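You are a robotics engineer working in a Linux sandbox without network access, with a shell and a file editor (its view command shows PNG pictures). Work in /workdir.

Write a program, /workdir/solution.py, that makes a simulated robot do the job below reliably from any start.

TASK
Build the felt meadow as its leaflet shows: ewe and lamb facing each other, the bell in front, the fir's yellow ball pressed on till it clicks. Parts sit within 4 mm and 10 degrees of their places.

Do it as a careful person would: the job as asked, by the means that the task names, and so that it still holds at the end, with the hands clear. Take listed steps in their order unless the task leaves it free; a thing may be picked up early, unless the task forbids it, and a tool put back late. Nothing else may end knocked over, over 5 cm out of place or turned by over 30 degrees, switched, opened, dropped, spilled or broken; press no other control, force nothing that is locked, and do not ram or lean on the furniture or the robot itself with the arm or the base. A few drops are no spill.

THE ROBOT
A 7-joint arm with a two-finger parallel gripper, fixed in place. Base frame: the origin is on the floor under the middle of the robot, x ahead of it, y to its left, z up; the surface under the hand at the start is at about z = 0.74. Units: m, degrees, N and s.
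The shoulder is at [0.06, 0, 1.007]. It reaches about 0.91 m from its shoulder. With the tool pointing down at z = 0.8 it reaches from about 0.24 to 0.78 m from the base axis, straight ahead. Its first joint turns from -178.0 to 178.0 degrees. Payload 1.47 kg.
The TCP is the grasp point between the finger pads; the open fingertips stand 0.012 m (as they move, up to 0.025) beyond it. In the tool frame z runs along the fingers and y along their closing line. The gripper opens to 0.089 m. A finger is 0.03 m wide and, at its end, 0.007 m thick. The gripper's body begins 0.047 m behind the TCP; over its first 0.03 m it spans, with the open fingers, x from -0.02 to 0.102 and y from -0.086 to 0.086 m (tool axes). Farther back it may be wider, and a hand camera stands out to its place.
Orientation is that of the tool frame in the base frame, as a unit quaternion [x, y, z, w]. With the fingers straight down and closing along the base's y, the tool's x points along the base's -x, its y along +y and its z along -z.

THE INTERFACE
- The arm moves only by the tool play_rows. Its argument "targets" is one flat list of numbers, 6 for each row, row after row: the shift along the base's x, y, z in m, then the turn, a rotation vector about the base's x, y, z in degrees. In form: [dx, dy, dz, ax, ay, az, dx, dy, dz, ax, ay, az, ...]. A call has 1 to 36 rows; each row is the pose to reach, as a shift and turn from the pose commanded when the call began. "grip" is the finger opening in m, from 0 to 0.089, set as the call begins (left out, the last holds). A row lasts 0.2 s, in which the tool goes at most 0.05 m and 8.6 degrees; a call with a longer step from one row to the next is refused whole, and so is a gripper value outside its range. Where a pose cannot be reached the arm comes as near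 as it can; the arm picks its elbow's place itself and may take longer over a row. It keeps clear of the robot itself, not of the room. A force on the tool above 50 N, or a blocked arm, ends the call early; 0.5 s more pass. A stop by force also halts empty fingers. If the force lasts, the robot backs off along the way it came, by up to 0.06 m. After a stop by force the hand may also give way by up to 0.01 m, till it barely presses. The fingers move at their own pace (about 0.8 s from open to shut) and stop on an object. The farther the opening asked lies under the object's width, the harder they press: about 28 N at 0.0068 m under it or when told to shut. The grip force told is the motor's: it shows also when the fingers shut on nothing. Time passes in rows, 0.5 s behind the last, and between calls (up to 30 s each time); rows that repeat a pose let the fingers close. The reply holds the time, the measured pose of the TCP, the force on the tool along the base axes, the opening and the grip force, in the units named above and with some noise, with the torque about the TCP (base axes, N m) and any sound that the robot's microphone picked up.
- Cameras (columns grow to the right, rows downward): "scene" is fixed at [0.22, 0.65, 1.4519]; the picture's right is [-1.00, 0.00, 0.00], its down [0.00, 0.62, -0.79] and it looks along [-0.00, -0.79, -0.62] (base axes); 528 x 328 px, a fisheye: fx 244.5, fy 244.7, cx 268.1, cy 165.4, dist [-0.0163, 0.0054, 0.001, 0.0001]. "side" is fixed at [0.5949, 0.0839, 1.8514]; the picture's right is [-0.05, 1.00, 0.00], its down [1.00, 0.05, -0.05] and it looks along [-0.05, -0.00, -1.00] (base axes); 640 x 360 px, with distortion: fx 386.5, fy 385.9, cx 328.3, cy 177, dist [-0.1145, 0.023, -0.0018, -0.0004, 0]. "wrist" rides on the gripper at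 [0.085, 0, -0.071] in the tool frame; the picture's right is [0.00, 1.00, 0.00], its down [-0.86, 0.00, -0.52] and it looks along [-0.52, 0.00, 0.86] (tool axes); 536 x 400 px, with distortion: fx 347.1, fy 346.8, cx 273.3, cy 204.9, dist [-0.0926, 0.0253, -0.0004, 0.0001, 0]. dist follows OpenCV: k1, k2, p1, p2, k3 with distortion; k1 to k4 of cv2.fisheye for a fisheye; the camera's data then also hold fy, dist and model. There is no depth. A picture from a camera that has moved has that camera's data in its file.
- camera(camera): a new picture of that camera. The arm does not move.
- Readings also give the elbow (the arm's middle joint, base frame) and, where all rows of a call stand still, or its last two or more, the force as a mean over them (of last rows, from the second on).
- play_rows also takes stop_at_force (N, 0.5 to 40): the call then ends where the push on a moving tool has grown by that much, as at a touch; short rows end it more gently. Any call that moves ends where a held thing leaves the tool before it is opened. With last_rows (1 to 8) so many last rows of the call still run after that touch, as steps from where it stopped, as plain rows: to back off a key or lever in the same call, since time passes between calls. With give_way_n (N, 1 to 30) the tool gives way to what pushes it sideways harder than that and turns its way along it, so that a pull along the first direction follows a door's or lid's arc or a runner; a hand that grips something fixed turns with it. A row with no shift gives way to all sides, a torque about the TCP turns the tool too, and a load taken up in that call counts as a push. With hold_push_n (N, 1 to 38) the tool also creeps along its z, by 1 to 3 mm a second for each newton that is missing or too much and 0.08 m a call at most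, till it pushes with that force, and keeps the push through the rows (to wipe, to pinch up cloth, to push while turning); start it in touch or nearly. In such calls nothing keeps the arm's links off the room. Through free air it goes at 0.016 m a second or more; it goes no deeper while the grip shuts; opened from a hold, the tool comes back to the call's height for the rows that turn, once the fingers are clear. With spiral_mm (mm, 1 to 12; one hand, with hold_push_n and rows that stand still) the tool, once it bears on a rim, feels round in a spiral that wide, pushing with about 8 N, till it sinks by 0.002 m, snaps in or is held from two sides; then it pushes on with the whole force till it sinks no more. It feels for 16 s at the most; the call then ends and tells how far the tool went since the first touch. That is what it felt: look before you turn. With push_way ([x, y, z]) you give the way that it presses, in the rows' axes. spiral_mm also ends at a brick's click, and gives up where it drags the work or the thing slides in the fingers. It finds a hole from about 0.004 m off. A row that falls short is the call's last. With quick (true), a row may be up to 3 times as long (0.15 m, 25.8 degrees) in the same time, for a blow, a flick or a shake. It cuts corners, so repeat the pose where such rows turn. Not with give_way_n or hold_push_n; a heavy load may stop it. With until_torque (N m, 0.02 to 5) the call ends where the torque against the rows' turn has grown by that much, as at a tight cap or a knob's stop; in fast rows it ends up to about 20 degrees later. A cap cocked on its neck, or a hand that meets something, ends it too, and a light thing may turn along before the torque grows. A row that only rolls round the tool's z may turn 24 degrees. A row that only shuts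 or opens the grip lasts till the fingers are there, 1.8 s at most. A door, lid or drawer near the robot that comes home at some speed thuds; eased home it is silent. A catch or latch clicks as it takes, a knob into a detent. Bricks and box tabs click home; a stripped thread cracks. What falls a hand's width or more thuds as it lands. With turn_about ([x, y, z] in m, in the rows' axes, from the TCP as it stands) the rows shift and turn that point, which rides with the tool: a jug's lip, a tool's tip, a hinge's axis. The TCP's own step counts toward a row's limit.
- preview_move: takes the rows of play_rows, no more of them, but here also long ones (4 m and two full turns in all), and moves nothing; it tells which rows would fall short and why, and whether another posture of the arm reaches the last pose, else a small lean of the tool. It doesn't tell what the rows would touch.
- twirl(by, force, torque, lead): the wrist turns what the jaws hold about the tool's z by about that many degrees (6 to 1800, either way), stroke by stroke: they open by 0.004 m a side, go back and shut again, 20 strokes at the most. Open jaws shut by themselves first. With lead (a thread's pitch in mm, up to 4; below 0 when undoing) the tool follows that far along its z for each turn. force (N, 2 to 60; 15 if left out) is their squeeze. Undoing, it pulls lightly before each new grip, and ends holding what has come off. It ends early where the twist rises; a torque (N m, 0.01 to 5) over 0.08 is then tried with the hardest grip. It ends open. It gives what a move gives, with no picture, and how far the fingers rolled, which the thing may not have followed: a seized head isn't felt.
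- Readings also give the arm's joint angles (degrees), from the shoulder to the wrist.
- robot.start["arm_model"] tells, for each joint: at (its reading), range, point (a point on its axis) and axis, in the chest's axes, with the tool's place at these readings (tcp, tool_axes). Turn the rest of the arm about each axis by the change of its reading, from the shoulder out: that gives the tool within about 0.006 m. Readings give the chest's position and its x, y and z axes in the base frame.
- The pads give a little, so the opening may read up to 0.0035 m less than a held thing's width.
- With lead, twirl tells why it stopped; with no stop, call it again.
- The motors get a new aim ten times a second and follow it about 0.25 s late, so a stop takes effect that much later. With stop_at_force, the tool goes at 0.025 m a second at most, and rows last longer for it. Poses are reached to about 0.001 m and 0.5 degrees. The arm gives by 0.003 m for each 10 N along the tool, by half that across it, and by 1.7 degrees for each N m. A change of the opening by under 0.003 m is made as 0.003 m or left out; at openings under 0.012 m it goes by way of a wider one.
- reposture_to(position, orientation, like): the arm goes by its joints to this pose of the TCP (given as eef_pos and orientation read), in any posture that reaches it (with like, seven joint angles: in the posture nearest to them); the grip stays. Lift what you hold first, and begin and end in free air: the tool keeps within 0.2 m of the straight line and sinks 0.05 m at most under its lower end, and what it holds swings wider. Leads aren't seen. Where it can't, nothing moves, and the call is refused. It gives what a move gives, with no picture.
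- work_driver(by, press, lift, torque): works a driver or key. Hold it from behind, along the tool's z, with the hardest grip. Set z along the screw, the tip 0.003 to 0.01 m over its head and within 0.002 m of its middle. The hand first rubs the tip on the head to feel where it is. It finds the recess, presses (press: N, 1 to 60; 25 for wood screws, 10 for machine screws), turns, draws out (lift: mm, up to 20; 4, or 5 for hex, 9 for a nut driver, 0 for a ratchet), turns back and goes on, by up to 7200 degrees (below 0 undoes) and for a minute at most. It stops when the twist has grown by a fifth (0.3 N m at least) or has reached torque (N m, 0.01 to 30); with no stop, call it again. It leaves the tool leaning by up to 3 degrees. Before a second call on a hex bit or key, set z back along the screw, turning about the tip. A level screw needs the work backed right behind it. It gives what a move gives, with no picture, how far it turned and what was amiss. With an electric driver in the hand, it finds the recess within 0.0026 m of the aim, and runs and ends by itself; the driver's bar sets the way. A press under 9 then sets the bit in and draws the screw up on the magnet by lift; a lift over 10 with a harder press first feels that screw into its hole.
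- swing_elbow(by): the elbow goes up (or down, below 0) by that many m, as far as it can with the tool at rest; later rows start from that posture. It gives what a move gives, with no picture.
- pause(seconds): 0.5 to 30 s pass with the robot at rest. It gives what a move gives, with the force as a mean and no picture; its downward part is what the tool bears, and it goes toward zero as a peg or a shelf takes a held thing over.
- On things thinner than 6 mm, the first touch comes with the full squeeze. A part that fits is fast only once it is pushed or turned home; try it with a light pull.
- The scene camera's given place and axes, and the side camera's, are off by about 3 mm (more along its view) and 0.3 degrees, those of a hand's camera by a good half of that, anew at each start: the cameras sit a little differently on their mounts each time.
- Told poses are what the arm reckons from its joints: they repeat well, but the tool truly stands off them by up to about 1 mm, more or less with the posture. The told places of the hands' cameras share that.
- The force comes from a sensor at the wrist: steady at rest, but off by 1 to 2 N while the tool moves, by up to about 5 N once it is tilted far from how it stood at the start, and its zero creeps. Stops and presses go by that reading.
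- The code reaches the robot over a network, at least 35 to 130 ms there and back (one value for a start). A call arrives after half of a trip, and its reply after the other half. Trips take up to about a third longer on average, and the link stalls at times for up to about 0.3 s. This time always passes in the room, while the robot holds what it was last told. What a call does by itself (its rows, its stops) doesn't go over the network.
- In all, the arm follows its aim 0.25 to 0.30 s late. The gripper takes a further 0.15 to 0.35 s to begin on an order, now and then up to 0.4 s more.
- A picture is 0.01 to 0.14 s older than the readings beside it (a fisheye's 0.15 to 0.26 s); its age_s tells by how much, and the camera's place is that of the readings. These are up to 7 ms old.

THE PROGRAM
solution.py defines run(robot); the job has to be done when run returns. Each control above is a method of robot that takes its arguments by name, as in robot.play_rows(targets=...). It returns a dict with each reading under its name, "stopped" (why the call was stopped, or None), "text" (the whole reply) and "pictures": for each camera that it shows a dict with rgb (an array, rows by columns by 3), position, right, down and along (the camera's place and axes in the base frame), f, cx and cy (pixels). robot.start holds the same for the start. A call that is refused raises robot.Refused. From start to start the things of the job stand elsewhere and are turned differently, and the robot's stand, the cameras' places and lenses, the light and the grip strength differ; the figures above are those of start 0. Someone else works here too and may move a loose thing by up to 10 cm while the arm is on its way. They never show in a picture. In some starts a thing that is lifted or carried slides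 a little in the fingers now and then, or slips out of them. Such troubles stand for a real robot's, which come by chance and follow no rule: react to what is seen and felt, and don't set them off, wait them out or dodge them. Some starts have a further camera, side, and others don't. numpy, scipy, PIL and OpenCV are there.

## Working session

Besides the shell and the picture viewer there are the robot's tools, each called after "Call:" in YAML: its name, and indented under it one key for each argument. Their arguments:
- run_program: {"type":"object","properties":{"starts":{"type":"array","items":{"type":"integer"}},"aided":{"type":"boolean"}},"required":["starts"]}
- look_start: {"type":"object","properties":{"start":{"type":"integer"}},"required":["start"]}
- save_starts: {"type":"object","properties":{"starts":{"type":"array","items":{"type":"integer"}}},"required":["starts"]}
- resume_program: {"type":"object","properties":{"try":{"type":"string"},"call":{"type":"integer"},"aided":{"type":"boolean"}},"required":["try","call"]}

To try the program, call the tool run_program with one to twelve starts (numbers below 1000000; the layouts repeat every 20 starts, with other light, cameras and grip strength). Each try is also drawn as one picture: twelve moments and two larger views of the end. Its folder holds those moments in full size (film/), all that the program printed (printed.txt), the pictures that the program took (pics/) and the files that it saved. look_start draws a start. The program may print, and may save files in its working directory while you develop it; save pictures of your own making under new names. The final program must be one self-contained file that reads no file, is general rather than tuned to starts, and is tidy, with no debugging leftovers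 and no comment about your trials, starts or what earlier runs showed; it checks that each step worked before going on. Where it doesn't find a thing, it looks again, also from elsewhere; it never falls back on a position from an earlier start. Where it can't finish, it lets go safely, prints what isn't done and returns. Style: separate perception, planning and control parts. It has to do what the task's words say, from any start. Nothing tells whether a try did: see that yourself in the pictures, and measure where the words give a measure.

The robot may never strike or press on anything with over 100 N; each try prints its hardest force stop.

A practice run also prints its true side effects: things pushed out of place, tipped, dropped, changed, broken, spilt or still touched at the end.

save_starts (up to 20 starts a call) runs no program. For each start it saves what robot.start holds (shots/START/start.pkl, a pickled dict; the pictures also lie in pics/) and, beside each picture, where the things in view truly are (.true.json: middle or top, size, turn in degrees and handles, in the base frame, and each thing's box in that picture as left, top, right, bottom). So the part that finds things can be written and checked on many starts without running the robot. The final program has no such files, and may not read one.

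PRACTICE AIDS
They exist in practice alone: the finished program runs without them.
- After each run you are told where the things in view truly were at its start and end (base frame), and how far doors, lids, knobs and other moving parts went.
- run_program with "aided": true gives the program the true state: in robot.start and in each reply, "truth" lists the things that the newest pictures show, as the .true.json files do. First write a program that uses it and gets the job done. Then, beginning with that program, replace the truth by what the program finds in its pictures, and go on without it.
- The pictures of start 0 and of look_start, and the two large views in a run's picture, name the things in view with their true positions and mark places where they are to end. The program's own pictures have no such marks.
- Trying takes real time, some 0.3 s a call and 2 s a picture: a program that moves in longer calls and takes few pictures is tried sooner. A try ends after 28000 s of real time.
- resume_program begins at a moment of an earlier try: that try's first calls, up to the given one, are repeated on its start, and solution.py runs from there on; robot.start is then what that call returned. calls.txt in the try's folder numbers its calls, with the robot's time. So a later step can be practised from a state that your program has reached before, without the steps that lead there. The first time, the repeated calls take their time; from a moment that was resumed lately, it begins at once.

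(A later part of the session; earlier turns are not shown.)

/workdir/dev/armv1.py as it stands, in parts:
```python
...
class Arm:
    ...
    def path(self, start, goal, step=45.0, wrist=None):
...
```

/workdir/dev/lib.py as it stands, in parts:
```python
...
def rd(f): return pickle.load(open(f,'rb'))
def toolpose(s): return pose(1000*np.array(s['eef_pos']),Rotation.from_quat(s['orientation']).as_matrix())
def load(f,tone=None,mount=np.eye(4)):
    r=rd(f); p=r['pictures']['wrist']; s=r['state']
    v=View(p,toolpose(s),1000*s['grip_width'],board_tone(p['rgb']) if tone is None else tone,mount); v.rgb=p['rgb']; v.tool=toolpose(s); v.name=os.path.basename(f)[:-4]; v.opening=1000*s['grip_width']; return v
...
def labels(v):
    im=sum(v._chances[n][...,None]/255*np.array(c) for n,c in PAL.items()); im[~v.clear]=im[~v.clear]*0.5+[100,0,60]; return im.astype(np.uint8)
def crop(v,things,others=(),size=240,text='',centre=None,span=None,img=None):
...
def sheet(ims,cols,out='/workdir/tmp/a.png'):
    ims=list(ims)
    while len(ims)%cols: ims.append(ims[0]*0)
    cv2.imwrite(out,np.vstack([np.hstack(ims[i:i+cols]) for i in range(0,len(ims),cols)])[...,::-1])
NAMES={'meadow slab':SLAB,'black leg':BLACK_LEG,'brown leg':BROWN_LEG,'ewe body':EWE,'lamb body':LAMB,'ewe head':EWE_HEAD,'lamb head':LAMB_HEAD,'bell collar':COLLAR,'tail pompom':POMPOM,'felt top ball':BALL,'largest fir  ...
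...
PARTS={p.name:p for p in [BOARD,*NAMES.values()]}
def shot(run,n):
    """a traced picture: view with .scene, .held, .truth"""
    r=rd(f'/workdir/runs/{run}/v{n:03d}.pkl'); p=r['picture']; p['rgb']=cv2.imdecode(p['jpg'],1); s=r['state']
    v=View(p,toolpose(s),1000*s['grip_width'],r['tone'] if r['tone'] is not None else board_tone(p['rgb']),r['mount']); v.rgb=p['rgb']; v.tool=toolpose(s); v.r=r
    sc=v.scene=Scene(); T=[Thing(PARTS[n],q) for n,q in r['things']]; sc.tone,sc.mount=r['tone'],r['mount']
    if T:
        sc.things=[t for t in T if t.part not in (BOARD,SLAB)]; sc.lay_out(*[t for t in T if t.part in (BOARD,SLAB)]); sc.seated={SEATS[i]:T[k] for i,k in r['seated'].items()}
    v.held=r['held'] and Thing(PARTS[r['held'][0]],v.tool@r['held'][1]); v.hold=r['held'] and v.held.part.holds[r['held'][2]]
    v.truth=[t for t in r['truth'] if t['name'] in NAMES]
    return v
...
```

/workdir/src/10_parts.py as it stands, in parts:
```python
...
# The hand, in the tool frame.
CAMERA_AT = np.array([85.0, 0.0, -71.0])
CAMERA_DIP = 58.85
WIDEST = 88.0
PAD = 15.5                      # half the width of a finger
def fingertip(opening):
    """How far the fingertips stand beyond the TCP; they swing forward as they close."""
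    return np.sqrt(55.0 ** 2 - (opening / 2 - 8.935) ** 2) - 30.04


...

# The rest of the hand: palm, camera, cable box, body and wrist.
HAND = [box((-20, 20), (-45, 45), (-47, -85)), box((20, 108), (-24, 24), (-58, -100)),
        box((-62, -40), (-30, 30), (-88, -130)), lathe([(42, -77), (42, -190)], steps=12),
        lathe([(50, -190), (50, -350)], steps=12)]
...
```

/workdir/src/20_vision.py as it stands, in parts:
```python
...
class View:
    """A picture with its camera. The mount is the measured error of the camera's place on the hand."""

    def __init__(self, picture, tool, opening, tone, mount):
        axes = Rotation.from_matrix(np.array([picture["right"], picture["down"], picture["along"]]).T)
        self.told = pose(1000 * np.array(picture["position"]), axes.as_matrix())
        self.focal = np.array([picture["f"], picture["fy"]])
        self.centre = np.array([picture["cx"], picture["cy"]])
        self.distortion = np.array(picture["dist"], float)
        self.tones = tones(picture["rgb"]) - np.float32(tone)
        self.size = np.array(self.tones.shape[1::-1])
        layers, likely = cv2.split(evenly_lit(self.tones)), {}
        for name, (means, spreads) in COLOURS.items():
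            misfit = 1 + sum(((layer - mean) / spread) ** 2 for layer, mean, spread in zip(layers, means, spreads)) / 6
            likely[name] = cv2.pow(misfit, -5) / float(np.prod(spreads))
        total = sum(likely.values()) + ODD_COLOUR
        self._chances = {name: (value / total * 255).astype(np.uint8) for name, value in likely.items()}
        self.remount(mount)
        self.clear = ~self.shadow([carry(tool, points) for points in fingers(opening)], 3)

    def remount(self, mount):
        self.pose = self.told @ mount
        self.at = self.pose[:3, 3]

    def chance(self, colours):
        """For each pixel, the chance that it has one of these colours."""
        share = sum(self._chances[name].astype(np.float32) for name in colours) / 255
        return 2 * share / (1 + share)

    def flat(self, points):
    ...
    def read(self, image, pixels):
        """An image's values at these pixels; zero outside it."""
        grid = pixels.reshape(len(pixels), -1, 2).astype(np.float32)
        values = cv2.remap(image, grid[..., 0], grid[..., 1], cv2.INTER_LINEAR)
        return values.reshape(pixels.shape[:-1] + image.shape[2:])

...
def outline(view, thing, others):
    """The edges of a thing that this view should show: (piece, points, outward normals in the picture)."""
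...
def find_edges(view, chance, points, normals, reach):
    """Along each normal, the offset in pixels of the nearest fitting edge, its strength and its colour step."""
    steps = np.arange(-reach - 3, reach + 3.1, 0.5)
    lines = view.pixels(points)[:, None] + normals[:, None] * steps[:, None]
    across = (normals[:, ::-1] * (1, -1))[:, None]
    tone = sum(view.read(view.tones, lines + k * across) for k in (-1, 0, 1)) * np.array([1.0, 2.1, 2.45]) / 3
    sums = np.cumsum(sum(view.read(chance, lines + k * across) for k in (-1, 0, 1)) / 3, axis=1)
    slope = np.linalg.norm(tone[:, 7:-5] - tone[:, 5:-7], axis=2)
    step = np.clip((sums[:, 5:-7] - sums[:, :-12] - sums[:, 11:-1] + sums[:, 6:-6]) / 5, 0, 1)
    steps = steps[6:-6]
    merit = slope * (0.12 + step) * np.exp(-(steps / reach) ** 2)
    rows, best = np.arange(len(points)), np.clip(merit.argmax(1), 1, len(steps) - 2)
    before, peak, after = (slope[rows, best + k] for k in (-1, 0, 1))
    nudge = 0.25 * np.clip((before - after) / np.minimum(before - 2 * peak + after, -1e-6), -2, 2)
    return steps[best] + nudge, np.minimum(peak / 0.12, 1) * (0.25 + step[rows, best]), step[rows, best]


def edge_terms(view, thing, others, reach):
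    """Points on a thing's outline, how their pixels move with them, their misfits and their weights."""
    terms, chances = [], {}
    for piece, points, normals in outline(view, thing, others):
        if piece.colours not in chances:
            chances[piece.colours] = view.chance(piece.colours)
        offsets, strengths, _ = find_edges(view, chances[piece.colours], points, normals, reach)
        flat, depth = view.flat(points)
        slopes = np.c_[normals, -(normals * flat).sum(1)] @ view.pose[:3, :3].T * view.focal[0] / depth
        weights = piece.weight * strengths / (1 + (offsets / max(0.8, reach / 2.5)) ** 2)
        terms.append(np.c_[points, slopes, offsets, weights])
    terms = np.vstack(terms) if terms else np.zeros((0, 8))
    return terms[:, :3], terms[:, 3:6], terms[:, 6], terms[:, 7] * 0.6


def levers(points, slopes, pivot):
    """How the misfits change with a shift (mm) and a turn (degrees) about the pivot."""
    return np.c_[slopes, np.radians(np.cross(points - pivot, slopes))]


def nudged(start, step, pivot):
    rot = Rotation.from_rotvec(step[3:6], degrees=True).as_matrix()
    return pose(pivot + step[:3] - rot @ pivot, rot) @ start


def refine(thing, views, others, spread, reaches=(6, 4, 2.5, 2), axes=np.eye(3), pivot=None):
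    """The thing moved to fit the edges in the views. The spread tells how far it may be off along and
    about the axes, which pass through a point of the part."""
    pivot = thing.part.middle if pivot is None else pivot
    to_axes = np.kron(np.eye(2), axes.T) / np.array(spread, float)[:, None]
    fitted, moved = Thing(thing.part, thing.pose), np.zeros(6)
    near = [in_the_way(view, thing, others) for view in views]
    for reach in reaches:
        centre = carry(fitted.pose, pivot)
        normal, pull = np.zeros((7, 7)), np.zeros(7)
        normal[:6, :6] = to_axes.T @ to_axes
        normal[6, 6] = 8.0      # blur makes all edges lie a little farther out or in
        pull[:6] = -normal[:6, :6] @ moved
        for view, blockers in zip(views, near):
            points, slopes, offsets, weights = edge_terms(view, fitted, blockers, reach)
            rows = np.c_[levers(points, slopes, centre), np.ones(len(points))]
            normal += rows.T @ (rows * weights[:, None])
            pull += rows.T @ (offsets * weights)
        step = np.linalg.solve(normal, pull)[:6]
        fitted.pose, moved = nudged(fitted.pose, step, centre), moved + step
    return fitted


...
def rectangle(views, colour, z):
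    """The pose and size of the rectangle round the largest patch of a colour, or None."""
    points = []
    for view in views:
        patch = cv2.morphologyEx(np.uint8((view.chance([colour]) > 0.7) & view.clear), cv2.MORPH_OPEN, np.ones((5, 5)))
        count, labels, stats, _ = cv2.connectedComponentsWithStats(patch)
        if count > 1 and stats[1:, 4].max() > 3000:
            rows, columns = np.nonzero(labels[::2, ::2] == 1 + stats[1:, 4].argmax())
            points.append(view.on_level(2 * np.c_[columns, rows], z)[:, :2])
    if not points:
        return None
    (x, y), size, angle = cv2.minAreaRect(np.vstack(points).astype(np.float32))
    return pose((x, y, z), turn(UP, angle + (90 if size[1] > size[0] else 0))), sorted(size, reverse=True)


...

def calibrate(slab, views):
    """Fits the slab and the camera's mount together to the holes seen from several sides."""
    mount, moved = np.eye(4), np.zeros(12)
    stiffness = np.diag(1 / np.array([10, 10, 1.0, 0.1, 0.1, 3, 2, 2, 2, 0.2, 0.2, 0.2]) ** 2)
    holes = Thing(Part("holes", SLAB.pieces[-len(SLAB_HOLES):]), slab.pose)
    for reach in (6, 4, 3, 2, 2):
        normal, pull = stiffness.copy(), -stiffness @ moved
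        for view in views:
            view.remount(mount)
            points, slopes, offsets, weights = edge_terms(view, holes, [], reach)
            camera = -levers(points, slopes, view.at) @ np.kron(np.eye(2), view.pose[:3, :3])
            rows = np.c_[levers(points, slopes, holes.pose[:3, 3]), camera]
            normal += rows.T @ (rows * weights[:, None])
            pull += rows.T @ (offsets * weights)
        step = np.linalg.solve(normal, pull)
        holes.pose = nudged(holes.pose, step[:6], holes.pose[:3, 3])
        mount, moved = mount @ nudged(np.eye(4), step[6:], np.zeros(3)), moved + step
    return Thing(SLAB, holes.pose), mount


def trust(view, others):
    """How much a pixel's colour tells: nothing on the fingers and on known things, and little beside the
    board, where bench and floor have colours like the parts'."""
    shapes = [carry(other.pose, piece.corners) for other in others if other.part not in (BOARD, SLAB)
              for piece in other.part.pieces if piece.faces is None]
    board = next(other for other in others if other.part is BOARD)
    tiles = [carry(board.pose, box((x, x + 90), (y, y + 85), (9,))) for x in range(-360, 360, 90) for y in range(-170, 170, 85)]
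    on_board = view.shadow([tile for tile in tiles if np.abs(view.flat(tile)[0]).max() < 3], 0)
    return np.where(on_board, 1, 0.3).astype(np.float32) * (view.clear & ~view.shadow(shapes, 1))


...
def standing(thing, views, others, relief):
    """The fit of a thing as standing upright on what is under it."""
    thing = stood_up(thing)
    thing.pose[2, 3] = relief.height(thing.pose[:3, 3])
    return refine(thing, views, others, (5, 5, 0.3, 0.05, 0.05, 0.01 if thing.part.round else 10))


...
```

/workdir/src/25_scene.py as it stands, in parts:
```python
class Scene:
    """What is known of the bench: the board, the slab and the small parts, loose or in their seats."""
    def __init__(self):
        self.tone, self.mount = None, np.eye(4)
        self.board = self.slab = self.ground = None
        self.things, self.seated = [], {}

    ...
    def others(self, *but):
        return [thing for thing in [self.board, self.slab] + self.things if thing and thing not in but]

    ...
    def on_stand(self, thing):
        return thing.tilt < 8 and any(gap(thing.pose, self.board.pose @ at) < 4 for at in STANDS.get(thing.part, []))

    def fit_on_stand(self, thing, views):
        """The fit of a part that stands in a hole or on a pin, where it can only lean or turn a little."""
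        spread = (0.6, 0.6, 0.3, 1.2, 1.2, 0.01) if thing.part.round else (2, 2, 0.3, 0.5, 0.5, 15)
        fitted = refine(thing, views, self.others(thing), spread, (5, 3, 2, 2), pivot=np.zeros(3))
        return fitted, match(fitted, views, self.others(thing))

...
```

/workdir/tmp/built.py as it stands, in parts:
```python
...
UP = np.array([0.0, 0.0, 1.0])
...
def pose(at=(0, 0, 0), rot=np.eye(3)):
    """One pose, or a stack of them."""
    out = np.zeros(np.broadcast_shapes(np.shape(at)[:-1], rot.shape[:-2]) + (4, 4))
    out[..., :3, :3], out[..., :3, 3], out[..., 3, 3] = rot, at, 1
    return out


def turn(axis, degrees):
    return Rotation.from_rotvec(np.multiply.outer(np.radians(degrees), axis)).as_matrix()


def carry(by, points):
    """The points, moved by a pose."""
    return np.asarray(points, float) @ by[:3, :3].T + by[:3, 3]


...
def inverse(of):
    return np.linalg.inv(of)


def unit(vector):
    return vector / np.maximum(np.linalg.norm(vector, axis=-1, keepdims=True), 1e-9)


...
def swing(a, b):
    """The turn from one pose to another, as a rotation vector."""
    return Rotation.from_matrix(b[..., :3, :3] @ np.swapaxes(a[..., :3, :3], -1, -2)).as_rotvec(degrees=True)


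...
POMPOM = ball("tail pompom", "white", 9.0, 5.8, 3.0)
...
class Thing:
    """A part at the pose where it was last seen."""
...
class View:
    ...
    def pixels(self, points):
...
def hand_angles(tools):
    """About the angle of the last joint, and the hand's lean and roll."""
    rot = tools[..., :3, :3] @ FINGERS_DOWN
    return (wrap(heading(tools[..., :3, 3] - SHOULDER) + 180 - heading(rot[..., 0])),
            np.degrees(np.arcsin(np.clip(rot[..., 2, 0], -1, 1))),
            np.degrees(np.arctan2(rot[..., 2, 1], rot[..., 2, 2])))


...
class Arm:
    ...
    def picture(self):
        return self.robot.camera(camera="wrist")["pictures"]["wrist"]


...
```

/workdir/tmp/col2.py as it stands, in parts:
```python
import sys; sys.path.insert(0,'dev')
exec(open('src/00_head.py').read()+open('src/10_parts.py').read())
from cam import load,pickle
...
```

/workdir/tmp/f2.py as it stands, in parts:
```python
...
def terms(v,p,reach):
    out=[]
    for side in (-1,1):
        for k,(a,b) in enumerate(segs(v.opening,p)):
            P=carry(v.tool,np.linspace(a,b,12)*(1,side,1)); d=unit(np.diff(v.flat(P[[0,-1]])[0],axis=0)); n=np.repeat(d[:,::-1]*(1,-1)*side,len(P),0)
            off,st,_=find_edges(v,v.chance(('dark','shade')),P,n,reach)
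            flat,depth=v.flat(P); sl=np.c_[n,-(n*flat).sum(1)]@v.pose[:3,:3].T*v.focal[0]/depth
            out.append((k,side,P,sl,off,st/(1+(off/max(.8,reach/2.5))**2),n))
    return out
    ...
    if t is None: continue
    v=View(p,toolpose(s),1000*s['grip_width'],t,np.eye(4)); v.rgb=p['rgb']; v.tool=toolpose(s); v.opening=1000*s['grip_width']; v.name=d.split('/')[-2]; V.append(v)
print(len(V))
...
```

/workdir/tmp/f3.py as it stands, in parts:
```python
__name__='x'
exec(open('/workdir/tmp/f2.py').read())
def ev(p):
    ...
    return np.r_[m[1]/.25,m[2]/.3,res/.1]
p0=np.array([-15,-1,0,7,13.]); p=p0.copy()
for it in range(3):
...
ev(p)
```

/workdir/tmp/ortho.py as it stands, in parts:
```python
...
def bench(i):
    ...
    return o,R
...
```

```bash
cd /workdir && python - <<'E'
import re
s=open('src/20_vision.py').read()
a=s.index('def calibrate(slab, views):'); b=s.index('def trust(view, others):')
s=s[:a]+'''def calibrate(views):
    """The camera's mount, fitted to the outline of the open fingertips."""
    mount, moved = np.eye(4), np.zeros(6)
    stiffness = np.diag(1 / np.array([2, 2, 2, 0.1, 0.1, 0.2]) ** 2)
    for reach in (12, 6, 3, 2):
        normal, pull = stiffness.copy(), -stiffness @ moved
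        for view in views:
            view.remount(mount)
            chance = view.chance(("dark", "shade"))
            for side, ends in product((-1, 1), finger_edges(view.opening)):
                points = carry(view.tool, np.linspace(*ends, 12) * (1, side, 1))
                along = unit(np.diff(view.flat(points[[0, -1]])[0], axis=0)).repeat(len(points), 0)
                slopes, offsets, weights = misfits(view, chance, points, along[:, ::-1] * (side, -side), reach)
                rows = -levers(points, slopes, view.at) @ np.kron(np.eye(2), view.pose[:3, :3])
                normal += rows.T @ (rows * weights[:, None])
                pull += rows.T @ (offsets * weights)
        step = np.linalg.solve(normal, pull)
        mount, moved = mount @ nudged(np.eye(4), step, np.zeros(3)), moved + step
    for view in views:
        view.remount(mount)
    return mount


'''+s[b:]
a=s.index('def edge_terms('); b=s.index('def levers(')
s=s[:a]+'''def misfits(view, chance, points, normals, reach):
    """For points on an edge: how their pixels move with them, how far off the edge is seen, and their weights."""
    offsets, strengths = find_edges(view, chance, points, normals, reach)
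    flat, depth = view.flat(points)
    slopes = np.c_[normals, -(normals * flat).sum(1)] @ view.pose[:3, :3].T * view.focal[0] / depth
    return slopes, offsets, 0.6 * strengths / (1 + (offsets / max(0.8, reach / 2.5)) ** 2)


'''+s[b:]
s=s.replace('''            points, slopes, offsets, weights = edge_terms(view, fitted, blockers, reach)
            rows = np.c_[levers(points, slopes, centre), np.ones(len(points))]
            normal += rows.T @ (rows * weights[:, None])
            pull += rows.T @ (offsets * weights)
''','''            for piece, points, normals in outline(view, fitted, blockers):
                slopes, offsets, weights = misfits(view, view.chance(piece.colours), points, normals, reach)
                rows = np.c_[levers(points, slopes, centre), np.ones(len(points))]
                normal += piece.weight * rows.T @ (rows * weights[:, None])
                pull += piece.weight * rows.T @ (offsets * weights)
''')
s=s.replace('''the offset in pixels of the nearest fitting edge, its strength and its colour step."""''','''the offset in pixels of the nearest fitting edge, and its strength."""''')
s=s.replace("(0.25 + step[rows, best]), step[rows, best]","(0.25 + step[rows, best])").replace("offsets, strengths, _ = find_edges","offsets, strengths = find_edges")
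s=s.replace('''        share = sum(self._chances[name].astype(np.float32) for name in colours) / 255
        return 2 * share / (1 + share)
''','''        if colours not in self._mixes:
            share = sum(self._chances[name].astype(np.float32) for name in colours) / 255
            self._mixes[colours] = 2 * share / (1 + share)
        return self._mixes[colours]
''').replace('''        self.remount(mount)
        self.clear''','''        self._mixes, self.tool, self.opening = {}, tool, opening
        self.remount(mount)
        self.clear''').replace("view.chance([colour])","view.chance((colour,))")
open('src/20_vision.py','w').write(s)
s=open('src/10_parts.py').read()
s=s.replace('''

# The rest of the hand''','''
def finger_edges(opening):
    """The straight edges of a fingertip that the camera sees against the bench."""
    edges = [((-14, 0, -22), (-14, 0, -5)), ((-10, 0, -1.2), (10, 0, -1.2)),
             ((13.6, 3.2, 0.6), (13.6, 6, 0.6)), ((15, 7.6, -4), (15, 7.6, -14))]
    return np.add(edges, (0, opening / 2, fingertip(opening)))


# The rest of the hand''')
open('src/10_parts.py','w').write(s)
E
cat > tmp/f4.py <<'E'
exec(open('/workdir/dev/lib.py').read())
for run in sorted(glob.glob('/workdir/runs/020*')):
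    run=os.path.basename(run); V=[shot(run,n) for n in range(1,7)]
    m=calibrate(V); print(run,m[:3,3],swing(np.eye(4),m),'one',calibrate(V[:1])[:3,3],'old',shot(run,12).r['mount'][:3,3])
    D=[]
    for n in range(10,60):
        if not os.path.exists(f'/workdir/runs/{run}/v{n:03d}.pkl'): break
        if 'sight' not in rd(f'/workdir/runs/{run}/v{n:03d}.pkl')['where']: continue
        v=shot(run,n); o=[]
        for mm in (v.r['mount'],m):
            v.remount(mm); f=refine(v.held,[v],[],(2,2,.3,.5,.5,.01 if v.held.part.round else 2),(6,4,3,2),v.tool[:3,:3],np.array(v.hold.at))
            o+=list((carry(f.pose,v.hold.at)-carry(v.held.pose,v.hold.at))@v.tool[:3,:3])[:2]
        D.append(o)
    print('   held dx dy old/new mean',np.mean(D,0),'sd',np.std(D,0),len(D))
E
python tmp/f4.py
```

```text
020_start11 [-0.5  -0.03 -2.89] [ 0.   -0.02 -0.06] one [-0.62  0.1  -3.23] old [ 0.92 -0.27 -2.5 ]
   held dx dy old/new mean [ 0.06  0.28  0.36 -0.55] sd [0.54 0.58 0.57 0.57] 27
020_start16 [ 0.71 -0.86 -0.69] [-0.01 -0.02 -0.06] one [ 0.51 -0.56 -0.64] old [ 1.51  0.1  -2.02]
   held dx dy old/new mean [-0.1   0.42  1.16 -0.36] sd [0.64 0.4  0.46 0.34] 9
020_start2 [2.14 1.24 1.37] [-0.   -0.   -0.17] one [2.09 1.08 1.34] old [ 2.13 -0.03  0.77]
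   held dx dy old/new mean [ 0.31  0.22 -0.52  0.33] sd [0.62 0.43 0.65 0.41] 13
020_start29 [-0.67 -1.67 -4.01] [ 0.01 -0.    0.12] one [-0.64 -1.96 -4.05] old [ 0.29 -1.28 -2.86]
   held dx dy old/new mean [0.23 0.91 1.08 0.01] sd [0.81 0.28 0.82 0.31] 12
020_start4 [-0.48 -2.09  0.02] [ 0.02  0.01 -0.09] one [-0.87 -2.56  0.05] old [-0.11 -1.48 -0.78]
   held dx dy old/new mean [ 0.46  0.32  1.73 -0.02] sd [0.6  0.97 0.49 0.91] 15
020_start69 [-1.36  0.35 -0.07] [-0.    0.01  0.02] one [-1.29 -0.24  0.4 ] old [ 0.22 -0.52  0.46]
   held dx dy old/new mean [ 0.08  0.55 -0.55 -0.77] sd [0.94 0.58 0.74 0.57] 11
```

```bash
cd /workdir && cat > tmp/f5.py <<'E'
exec(open('/workdir/dev/lib.py').read())
run='020_start4'; m=calibrate([shot(run,n) for n in range(1,7)])
for n in range(10,90):
    if not os.path.exists(f'/workdir/runs/{run}/v{n:03d}.pkl'): break
    if 'sight' not in rd(f'/workdir/runs/{run}/v{n:03d}.pkl')['where']: continue
    v=shot(run,n); v.remount(m); f=refine(v.held,[v],[],(2,2,.3,.5,.5,.01 if v.held.part.round else 2),(6,4,3,2),v.tool[:3,:3],np.array(v.hold.at))
    rel=inverse(v.tool)@v.told
    print(n,v.held.part.name[:9].ljust(9),'wrist %4.0f'%hand_angles(v.tool)[0],'cam',rel[:3,3],rel[:3,0]*57.3,'d',(carry(f.pose,v.hold.at)-carry(v.held.pose,v.hold.at))@v.tool[:3,:3], 'heldy %.2f'%(carry(inverse(v.tool)@v.held.pose,v.hold.at)[1]), v.r['picture'].get('age_s'))
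E
python tmp/f5.py
```

```text
11 black leg wrist  -42 cam [ 84.5   -1.22 -69.92] [-0.03 57.3   0.01] d [ 1.8 -0.9  0.1] heldy -0.00 0.04
14 black leg wrist   18 cam [ 83.65  -0.3  -69.99] [-0.02 57.3  -0.03] d [2.36 0.27 0.11] heldy -0.00 0.021
17 black leg wrist  -33 cam [ 84.26  -1.43 -70.12] [ 0.04 57.3  -0.03] d [ 1.91 -0.84  0.07] heldy 0.00 0.04
20 black leg wrist   -2 cam [ 83.7   -0.23 -70.07] [ 0.02 57.3  -0.05] d [ 2.2  -0.16  0.02] heldy -0.00 0.024
23 brown leg wrist   46 cam [ 83.7    0.89 -70.02] [ 0.08 57.3   0.03] d [1.98 1.01 0.05] heldy -0.00 0.028
26 brown leg wrist  -13 cam [ 84.11  -0.43 -69.83] [-0.   57.3  -0.02] d [ 1.23 -0.24 -0.02] heldy -0.00 0.033
29 brown leg wrist   42 cam [ 83.93   1.1  -69.82] [-0.08 57.3  -0.02] d [2.79 1.4  0.06] heldy -0.00 0.025
32 brown leg wrist  -17 cam [ 83.56  -0.58 -69.94] [-0.03 57.3  -0.07] d [ 1.66 -0.42  0.  ] heldy -0.00 0.044
36 ewe's bod wrist   95 cam [ 84.27   1.14 -69.97] [ 0.01 57.3  -0.04] d [1.23 1.28 0.39] heldy -0.00 0.021
40 lamb's bo wrist   78 cam [ 84.76   1.33 -70.11] [ 0.04 57.3   0.03] d [1.25 1.67 0.21] heldy -0.00 0.034
46 tail pomp wrist  -71 cam [ 85.47  -1.61 -70.05] [ 0.05 57.3   0.02] d [ 0.93 -0.7   0.05] heldy 0.00 0.022
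49 tail pomp wrist  -55 cam [ 85.42  -1.7  -70.23] [ 0.03 57.3  -0.02] d [ 1.99 -1.33  0.07] heldy -0.00 0.04
55 collar    wrist  -73 cam [ 85.23  -1.49 -69.95] [ 0.01 57.3   0.02] d [ 1.75 -0.73  0.15] heldy -0.00 0.024
56 collar    wrist  -74 cam [ 84.83  -1.33 -69.83] [ 0.05 57.3   0.02] d [ 1.24 -0.04  0.19] heldy -0.71 0.022
57 collar    wrist  -75 cam [ 85.11  -1.71 -70.01] [ 0.08 57.3  -0.03] d [ 1.64 -0.52  0.15] heldy -0.54 0.047
60 collar    wrist  -95 cam [ 85.68  -1.37 -70.  ] [ 0.01 57.3  -0.05] d [ 2.93 -1.02  0.09] heldy 0.00 0.05
66 ewe's hea wrist   87 cam [ 84.47   1.5  -70.14] [ 0.06 57.3  -0.03] d [ 0.63  1.78 -0.11] heldy -0.00 0.023
70 lamb's he wrist   80 cam [ 84.47   1.33 -70.32] [ 0.03 57.3  -0.04] d [1.26 1.78 0.08] heldy 0.00 0.027
73 trunk     wrist   24 cam [ 83.62   0.89 -69.9 ] [ 0.   57.3  -0.04] d [1.27 1.39 0.01] heldy -0.00 0.047
77 largest t wrist   41 cam [ 84.34   0.98 -69.96] [ 0.1  57.3  -0.04] d [1.1  1.53 0.92] heldy -0.00 0.035
81 large tie wrist   40 cam [ 84.07   0.41 -69.71] [ 0.01 57.3  -0.15] d [0.58 1.01 0.91] heldy 0.00 0.035
87 small tie wrist  -22 cam [ 83.99  -0.34 -70.08] [-0.06 57.3  -0.05] d [1.72 0.   0.77] heldy 0.00 0.039
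```

```bash
cd /workdir && cat > tmp/f6.py <<'E'
exec(open('/workdir/dev/lib.py').read())
for run in sorted(glob.glob('/workdir/runs/020*')):
    A=[];B=[];Q=[];W=[]
    for f in sorted(glob.glob(run+'/v*.pkl'))[:90]:
        r=rd(f); p=r['picture']; T=toolpose(r['state']); c=1000*np.array(p['position']); R=np.array([p['right'],p['down'],p['along']]).T
        A.append(np.c_[T[:3,:3],np.eye(3)]); B.append(c-T[:3,3]); Q.append(T[:3,:3].T@R)
    A=np.vstack(A);B=np.hstack(B); x=np.linalg.lstsq(A,B,rcond=None)[0]; res=(B-A@x).reshape(-1,3)
    Qm=Rotation.from_matrix(np.array(Q)); 
    print(run[-8:],'tool-frame',x[:3],'base',x[3:],'res sd',res.std(0),'max',abs(res).max(0),'rot',Qm.mean().as_matrix()[:,2].round(4),(Qm*Qm.mean().inv()).as_rotvec(degrees=True).std(0))
print(p.keys()); print(r['state'].keys())
for d in sorted(glob.glob('/workdir/shots/*/start.pkl'))[:8]:
    s=rd(d); p=s['pictures']['wrist']; T=toolpose(s); print(carry(inverse(T),1000*np.array(p['position'])), T[:3,:3].T@p['along'], T[:3,:3].T@p['right'])
E
python tmp/f6.py
```

```text
_start11 tool-frame [ 84.96   0.01 -70.59] base [-0.88 -0.82 -0.55] res sd [0.18 0.22 0.21] max [0.67 0.58 0.61] rot [-0.52  0.    0.86] [0.07 0.06 0.05]
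_start16 tool-frame [ 85.1   -0.01 -70.73] base [ 0.46 -1.18 -0.63] res sd [0.2  0.18 0.19] max [0.57 0.54 0.56] rot [-0.52 -0.    0.86] [0.05 0.05 0.05]
0_start2 tool-frame [ 85.05  -0.05 -70.61] base [-0.08  0.98 -0.41] res sd [0.19 0.2  0.23] max [0.57 0.49 0.69] rot [-0.52  0.    0.86] [0.06 0.05 0.05]
_start29 tool-frame [ 85.03   0.03 -70.63] base [-0.71 -1.11 -0.61] res sd [0.19 0.24 0.19] max [0.54 0.72 0.47] rot [-0.52 -0.    0.86] [0.05 0.05 0.05]
0_start4 tool-frame [ 85.07   0.02 -70.74] base [-1.31 -0.53 -0.72] res sd [0.18 0.19 0.23] max [0.44 0.64 1.11] rot [-0.52  0.    0.86] [0.05 0.06 0.05]
_start69 tool-frame [ 84.96   0.02 -70.37] base [ 0.58 -1.33 -0.35] res sd [0.19 0.18 0.19] max [0.37 0.44 0.79] rot [-0.52  0.    0.86] [0.05 0.05 0.05]
dict_keys(['position', 'right', 'down', 'along', 'f', 'cx', 'cy', 'fy', 'dist', 'model', 'age_s', 'jpg'])
dict_keys(['stopped', 'text', 'time', 'eef_pos', 'orientation', 'force', 'wrist_torque', 'grip_width', 'gripper_force', 'joint angles', 'elbow', "joints allow a turn about the tool's z of", 'chest position', 'chest axes'])
[ 85.8  -0.8 -70.1] [-0.52 -0.    0.86] [-0.  1.  0.]
[ 84.    -0.93 -70.  ] [-0.52  0.    0.86] [-0.  1.  0.]
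[ 86.5   -0.09 -70.2 ] [-0.52 -0.    0.86] [-0.  1.  0.]
[ 86.    -1.03 -69.9 ] [-0.52  0.    0.86] [-0.  1. -0.]
[ 84.2   1.1 -70.1] [-0.52 -0.    0.86] [0. 1. 0.]
[ 86.2   -0.77 -70.2 ] [-0.52  0.    0.86] [-0.  1. -0.]
[ 84.4   -0.43 -70.1 ] [-0.52 -0.    0.86] [-0.  1.  0.]
[ 86.3   0.4 -70.1] [-0.52 -0.    0.85] [-0.  1.  0.]
```

```bash
cd /workdir && python - <<'E'
s=open('tmp/f2.py').read()
s=s.replace("v.name=d.split('/')[-2];","v.name=d.split('/')[-2]; v.told=v.tool@CAM; v.remount(np.eye(4));")
s=s.replace("V=[]\n","V=[]; a=np.radians(58.85); CAM=pose((85,0,-70.7),np.array([[0,1,0],[-np.sin(a),0,-np.cos(a)],[-np.cos(a),0,np.sin(a)]]).T)\n",1)
open('tmp/f2.py','w').write(s)
E
sed -i 's/p0=np.array(\[-15,-1,0,7,13.\])/p0=np.array([-14.5,-1,0.3,7.3,13.3])/' tmp/f3.py; cat >> tmp/f3.py <<'E'
print(np.mean([np.degrees(np.arctan2(*(toolpose(rd(d))[:3,:3].T@rd(d)['pictures']['wrist']['along'])[[2,0]]*[1,-1])) for d in glob.glob('/workdir/shots/*/start.pkl')]))
E
python tmp/f3.py
```

```text
40Traceback (most recent call last):
  File "/workdir/tmp/f3.py", line 10, in <module>
    r=ev(p); J=np.array([(ev(p+.2*e)-r)/.2 for e in np.eye(5)]).T if it==0 else J
  File "/workdir/tmp/f3.py", line 4, in ev
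    R=[fit(v,np.array(p)) for v in V]; ok=[r for r in R if r[2]>.6]
       ~~~^^^^^^^^^^^^^^^
  File "<string>", line 25, in fit
  File "<string>", line 10, in terms
ValueError: not enough values to unpack (expected 3, got 2)
```

```bash
cd /workdir && sed -i 's/off,st,_=find_edges/off,st=find_edges/' tmp/f2.py && python tmp/f3.py
```

```text
40
[-14.5  -1.    0.3   7.3  13.3] 39 mean [0.02 0.3  0.91] sd [1.08 1.2  1.89] res [ 0.05 -0.23  0.17 -0.16] 0.93
[-14.3  -1.    0.3   7.3  13.3] 39 mean [0.02 0.26 0.88] sd [1.08 1.2  1.89] res [ 0.24 -0.26  0.19 -0.07] 0.92
[-14.5  -0.8   0.3   7.3  13.3] 39 mean [0.01 0.29 1.01] sd [1.07 1.2  1.9 ] res [ 0.08 -0.4   0.24 -0.22] 0.88
[-14.5  -1.    0.5   7.3  13.3] 39 mean [0.02 0.2  0.98] sd [1.08 1.21 1.89] res [ 0.01 -0.09  0.07 -0.08] 0.96
[-14.5  -1.    0.3   7.5  13.3] 39 mean [-0.    0.26  0.74] sd [1.07 1.2  1.9 ] res [-0.1  -0.39  0.24 -0.4 ] 0.85
[-14.5  -1.    0.3   7.3  13.5] 39 mean [0.02 0.19 0.99] sd [1.08 1.2  1.89] res [-0.01 -0.08  0.05 -0.05] 0.97
[-14.01  -1.55  -0.14   7.68  13.94] 40 mean [0.06 0.09 0.39] sd [1.11 1.23 2.02] res [-0.01 -0.05  0.04 -0.05] 0.96
[-13.91  -1.68   0.08   7.74  13.78] 40 mean [0.06 0.05 0.26] sd [1.11 1.24 2.02] res [-0.01 -0.01  0.01 -0.01] 0.97
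[-13.89  -1.73   0.23   7.74  13.62] 40 mean [0.06 0.05 0.22] sd [1.11 1.24 2.02] res [-0.    0.01  0.01  0.01] 0.97
58.84462325810064
```

```bash
cd /workdir && python - <<'E'
s=open('src/20_vision.py').read()
s=s.replace('''    """A picture with its camera. The mount is the measured error of the camera's place on the hand."""
''','''    """A picture with its camera. The mount is the camera's pose in the tool frame."""
''').replace('''        axes = Rotation.from_matrix(np.array([picture["right"], picture["down"], picture["along"]]).T)
        self.told = pose(1000 * np.array(picture["position"]), axes.as_matrix())
''','').replace("self.pose = self.told @ mount","self.pose = self.tool @ mount").replace("mount, moved = np.eye(4), np.zeros(6)\n    stiffness = np.diag(1 / np.array([2, 2, 2, 0.1, 0.1, 0.2]) ** 2)","mount, moved = CAMERA, np.zeros(6)\n    stiffness = np.diag(1 / np.array([2, 2, 3, 0.1, 0.1, 0.2]) ** 2)")
open('src/20_vision.py','w').write(s)
s=open('src/10_parts.py').read()
s=s.replace('''CAMERA_AT = np.array([85.0, 0.0, -71.0])
CAMERA_DIP = 58.85
''','''CAMERA_AT = np.array([85.0, 0.0, -70.7])
CAMERA_DIP = 58.85
CAMERA = pose(CAMERA_AT, turn([0, 1.0, 0], CAMERA_DIP - 90) @ turn(UP, 90))
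''').replace('''((-10, 0, -1.2), (10, 0, -1.2)),
             ((13.6, 3.2, 0.6), (13.6, 6, 0.6)), ((15, 7.6, -4), (15, 7.6, -14))]''','''((-10, 0, -1.65), (10, 0, -1.65)),
             ((13.6, 3.2, 0.25), (13.6, 6, 0.25)), ((15, 7.7, -4), (15, 7.7, -14))]''')
open('src/10_parts.py','w').write(s)
s=open('src/25_scene.py').read()
s=s.replace("self.tone, self.mount = None, np.eye(4)","self.tone, self.mount = None, CAMERA")
open('src/25_scene.py','w').write(s)
s=open('dev/lib.py').read()
s=s.replace("def load(f,tone=None,mount=np.eye(4)):","def load(f,tone=None,mount=CAMERA):")
s=s.replace("def shot(run,n):",'''_M={}
def mount_of(run):
    if run not in _M:
        _M[run]=CAMERA; _M[run]=calibrate([shot(run,n) for n in range(1,5)])
    return _M[run]
def shot(run,n):''').replace("p['rgb']=cv2.imdecode(p['jpg'],1); s=r['state']\n","p['rgb']=cv2.imdecode(p['jpg'],1); s=r['state']\n    if run<'021': r['mount']=mount_of(run)\n")
open('dev/lib.py','w').write(s)
E
cat > tmp/b1.py <<'E'
# benchmark of Scene.update on recorded approaches, against the truth
exec(open('/workdir/dev/lib.py').read())
print(CAMERA[:3,:3].T)
def vs(th,v):
    c=carry(th.pose,(th.part.corners.min(0)+th.part.corners.max(0))/2); T=[t for t in v.truth if NAMES[t['name']] is th.part]
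    if not T: return None
    t=min(T,key=lambda t:np.linalg.norm(np.array(t['centre'])*1000-c)); return np.array(t['centre'])*1000-c,t
for run in sorted(glob.glob('/workdir/runs/020*')):
    run=os.path.basename(run); D=[]
    for n in range(10,120):
        f=f'/workdir/runs/{run}/v{n:03d}.pkl'
        if not os.path.exists(f): break
        w=rd(f)['where']
        if 'approach' not in w or 'look_at' in w: continue
        v=shot(run,n); sc=v.scene; th=min([t for t in sc.things if t not in sc.seated.values()],key=lambda t:np.linalg.norm((t.middle-v.tool[:3,3])[:2]))
        if th.tilt>5: continue
        t=sc.fit_on_stand(th,[v])[0] if sc.on_stand(th) else standing(th,[v],sc.others(th),sc.ground)
        r=vs(t,v)
        if r and r[1]['tilt']<2: D.append(np.r_[r[0],r[0]@v.tool[:3,:3]])
    print(run,(inverse(CAMERA)@v.r['mount'])[:3,3],len(D),'base',np.median(D,0)[:3],np.std(D,0)[:3],'tool',np.median(D,0)[3:5],np.std(D,0)[3:5])
E
python tmp/b1.py
```

```text
[[ 0.    1.    0.  ]
 [-0.86  0.   -0.52]
 [-0.52  0.    0.86]]
020_start11 [-0.3   1.12 -2.66] 13 base [0.15 0.13 0.41] [0.36 0.52 0.04] tool [0.43 0.16] [0.47 0.31]
020_start16 [ 1.69 -0.41 -0.39] 9 base [-0.23  0.18 -0.33] [0.41 0.27 0.12] tool [-0.09 -0.13] [0.33 0.37]
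020_start2 [1.6  0.85 1.44] 11 base [-0.29  0.2  -0.25] [0.27 0.39 0.19] tool [-0.23 -0.12] [0.34 0.28]
020_start29 [ 0.19 -0.69 -3.86] 11 base [0.37 0.25 0.56] [0.24 0.17 0.28] tool [ 0.23 -0.22] [0.35 0.24]
020_start4 [-0.89 -0.8   0.34] 22 base [0.41 0.16 0.09] [0.47 0.52 0.34] tool [0.16 0.13] [0.67 0.58]
020_start69 [ 0.   -0.18  0.35] 12 base [-0.17  0.27  0.09] [0.23 0.26 0.27] tool [-0.31 -0.15] [0.42 0.12]
```

```bash
cd /workdir && cat > tmp/b2.py <<'E'
exec(open('/workdir/dev/lib.py').read())
ims=[];lab=[]
for run,ns in (('020_start29',(44,45,46,47,49,50,48)),('020_start69',(48,49,53,54,55,56,50))):
    for n in ns:
        v=shot(run,n); t=[t for t in v.truth if t['name']=='tail pompom'][0]; c=v.pixels(np.array(t['centre'])[None]*1000)[0]
        th=Thing(POMPOM,pose(np.array(t['centre'])*1000+1e4*UP))
        ims.append(crop(v,[th],size=200,centre=c,span=80,text=f"v{n} t{t['tilt']}")); lab.append(crop(v,[th],size=200,centre=c,span=80,img=labels(v)))
sheet(ims[:7]+lab[:7]+ims[7:]+lab[7:],7)
E
python tmp/b2.py
```

```text
(no output)
```

View /workdir/tmp/a.png

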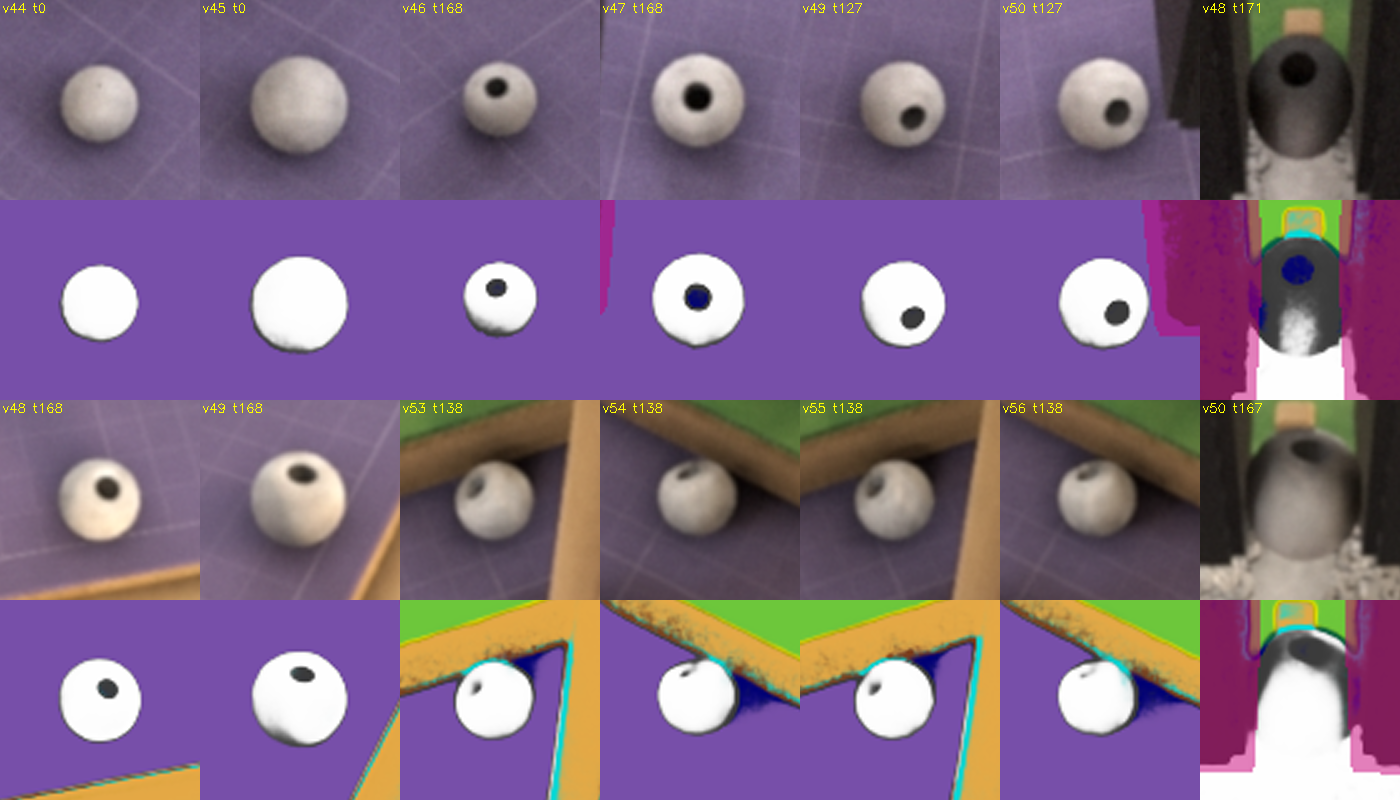

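```bash
cd /workdir && cat > tmp/b3.py <<'E'
exec(open('/workdir/dev/lib.py').read())
seen={}
for run in ('020_start4',):
    for f in sorted(glob.glob(f'/workdir/runs/{run}/v*.pkl')):
        for t in rd(f)['truth']:
            if t['name'] in NAMES: seen.setdefault(t['name'],[]).append(t)
for n,L in seen.items():
    p=NAMES[n]; a,b=L[0],L[-1]
    print(n.ljust(18),'model',np.ptp(p.corners,axis=0),'true',np.array(a['size'])*1000,'z0 %.1f'%(a['centre'][2]*1000),'end z %.1f'%(b['centre'][2]*1000), 'bottom end %.1f'%(b['centre'][2]*1000-a['size'][2]*500),a.get('tilt'),b.get('tilt'))
print(L[0])
E
python tmp/b3.py
```

```text
meadow slab        model [320. 160.  23.] true [314. 154.  24.] z0 761.0 end z 761.0 bottom end 749.0 0 0
black leg          model [10.5 10.5 52. ] true [11. 11. 52.] z0 779.0 end z 785.0 bottom end 759.0 0 0
ewe body           model [92.8 56.  71.5] true [90. 53. 72.] z0 785.0 end z 838.0 bottom end 802.0 0 0
ewe head           model [43.8 54.  28.1] true [44. 55. 28.] z0 756.0 end z 877.0 bottom end 863.0 48 0
bell collar        model [34.8 27.6  8. ] true [33. 24.  8.] z0 760.0 end z 859.0 bottom end 855.0 0 0
tail pompom        model [18.  18.  14.8] true [18. 18. 15.] z0 757.0 end z 860.0 bottom end 852.5 0 0
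brown leg          model [ 8.8  8.8 42. ] true [ 9.  9. 42.] z0 774.0 end z 780.0 bottom end 759.0 0 0
lamb body          model [76.7 42.6 51.7] true [75. 40. 52.] z0 775.0 end z 818.0 bottom end 792.0 0 0
lamb head          model [38.   50.2  25.45] true [38. 51. 24.] z0 761.0 end z 844.0 bottom end 832.0 0 0
fir trunk          model [ 17.4  17.4 127. ] true [ 18.  18. 127.] z0 816.0 end z 822.0 bottom end 758.5 0 0
largest fir tier   model [58. 58. 20.] true [58. 55. 20.] z0 759.0 end z 805.0 bottom end 795.0 0 0
large fir tier     model [49. 49. 20.] true [49. 47. 20.] z0 759.0 end z 825.0 bottom end 815.0 0 0
{'name': 'large fir tier', 'centre': [0.675, 0.174, 0.759], 'size': [0.049, 0.047, 0.02], 'yaw': -45.0, 'tilt': 0, 'foot_top_z': [0.749, 0.769]}
```

```bash
cd /workdir && cat > tmp/b4.py <<'E'
exec(open('/workdir/dev/lib.py').read())
for run in sorted(glob.glob('/workdir/runs/020*')):
    run=os.path.basename(run); out=[]; last=None
    for f in sorted(glob.glob(f'/workdir/runs/{run}/v*.pkl')):
        r=rd(f)
        if 'sight' not in r['where']: last=None; continue
        if last: continue
        last=1; T=toolpose(r['state']); th=Thing(PARTS[r['held'][0]],T@r['held'][1])
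        c=carry(th.pose,(th.part.corners.min(0)+th.part.corners.max(0))/2); L=[t for t in r['truth'] if NAMES.get(t['name']) is th.part]
        if not L: continue
        t=min(L,key=lambda t:np.linalg.norm(np.array(t['centre'])*1000-c)); d=(np.array(t['centre'])*1000-c)@T[:3,:3]
        out.append(f"{f[-7:-4]}{th.part.name[:5]}({d[0]:.0f},{d[2]:.0f},t{t['tilt']}/{th.tilt:.0f})")
    print(run,' '.join(out))
E
python tmp/b4.py; grep -h Trouble runs/020*/log.txt | sort | uniq -c | sort -rn | cut -c1-150
```

```text
020_start11 011black(0,-1,t1/0) 014black(0,0,t1/0) 017black(1,-0,t1/0) 021black(1,-0,t1/0) 025brown(-0,-1,t2/0) 028brown(-1,-0,t2/0) 032brown(-0,-1,t1/0) 036brown(0,-0,t1/0) 041brown(0,-0,t0/0) 045brown(-0,-0,t0/0) 050brown(2,0,t0/0) 055brown(-1,-0,t1/0) 060brown(0,-1,t0/0)
020_start16 011black(1,0,t0/0) 014black(0,1,t0/0) 017black(1,-0,t0/0) 020black(1,-0,t1/0) 023brown(-1,-0,t1/0) 026brown(-1,0,t0/0) 029brown(-1,-0,t1/0) 032brown(0,0,t1/0) 036ewe's(1,0,t0/0)
020_start2 011black(-2,1,t1/0) 016black(-1,-0,t1/0) 019black(-1,1,t1/0) 022black(-0,-1,t1/0) 025brown(-2,0,t2/0) 028brown(-1,0,t2/0) 031brown(-0,0,t1/0) 034brown(-1,-0,t2/1) 038ewe's(-1,1,t0/0) 042lamb'(-1,0,t0/0) 046tail (-1,1,t1/1)
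020_start29 013black(1,-1,t1/0) 016black(1,-1,t1/0) 019black(-1,-1,t1/0) 022black(1,-0,t1/0) 025brown(-1,-0,t2/0) 028brown(0,-0,t1/0) 031brown(-1,-0,t1/0) 034brown(0,-1,t1/0) 038ewe's(1,-0,t0/0) 042lamb'(-1,-1,t0/0) 048tail (-0,-1,t171/1) 051tail (-1,-1,t138/0) 066tail (-0,-0,t168/1)
020_start4 011black(1,-0,t1/0) 014black(2,-0,t1/0) 017black(1,-0,t1/0) 020black(1,-1,t2/0) 023brown(1,-0,t2/0) 026brown(1,-1,t2/0) 029brown(0,2,t2/0) 032brown(0,-1,t2/0) 036ewe's(-0,0,t1/0) 040lamb'(0,-0,t0/0) 046tail (-0,-1,t2/0) 049tail (0,-0,t1/1) 055colla(-2,-0,t1/1) 060colla(-1,-0,t0/0) 066ewe's(-0,0,t0/0) 070lamb'(-1,-0,t1/1) 073trunk(1,-0,t1/0) 077large(1,0,t1/1) 081large(-0,0,t1/1)
020_start69 013black(1,-0,t1/0) 016black(-1,-0,t1/0) 019black(-2,-1,t1/0) 022black(-0,-0,t2/0) 025brown(-2,-1,t1/0) 028brown(-1,-1,t1/0) 031brown(-2,0,t0/0) 034brown(-2,-0,t2/0) 038ewe's(2,0,t0/0) 042lamb'(-3,-3,t1/0) 050tail (0,-1,t167/1)
      9 Trouble with the tail pompom: the tail pompom is not where it was
      8 Trouble with the lamb's body: the lamb's body is not where it was
      7 Trouble with the tail pompom: there is no way to grip the tail pompom
      7 Trouble with the brown leg: the brown leg does not go in
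      4 Trouble with the tail pompom: the tail pompom is not in the hand as planned
      3 Trouble with the tail pompom: stopped in row 1: the held thing left the tool; the commanded pose is now the measured one
      3 Trouble with the collar: the grip on the collar is not as planned
      2 Trouble with the tail pompom: the grip on the tail pompom is not as planned
      1 Trouble with the tail pompom: the tail pompom does not sit in its place
      1 Trouble with the tail pompom: stopped in row 7: the held thing left the tool; the commanded pose is now the measured one
      1 Trouble with the tail pompom: stopped in row 3: the held thing left the tool; the commanded pose is now the measured one
      1 Trouble with the collar: the collar does not go in
      1 Trouble with the brown leg: the brown leg is not in the hand as planned
      1 Trouble with the brown leg: the brown leg does not sit in its place
```

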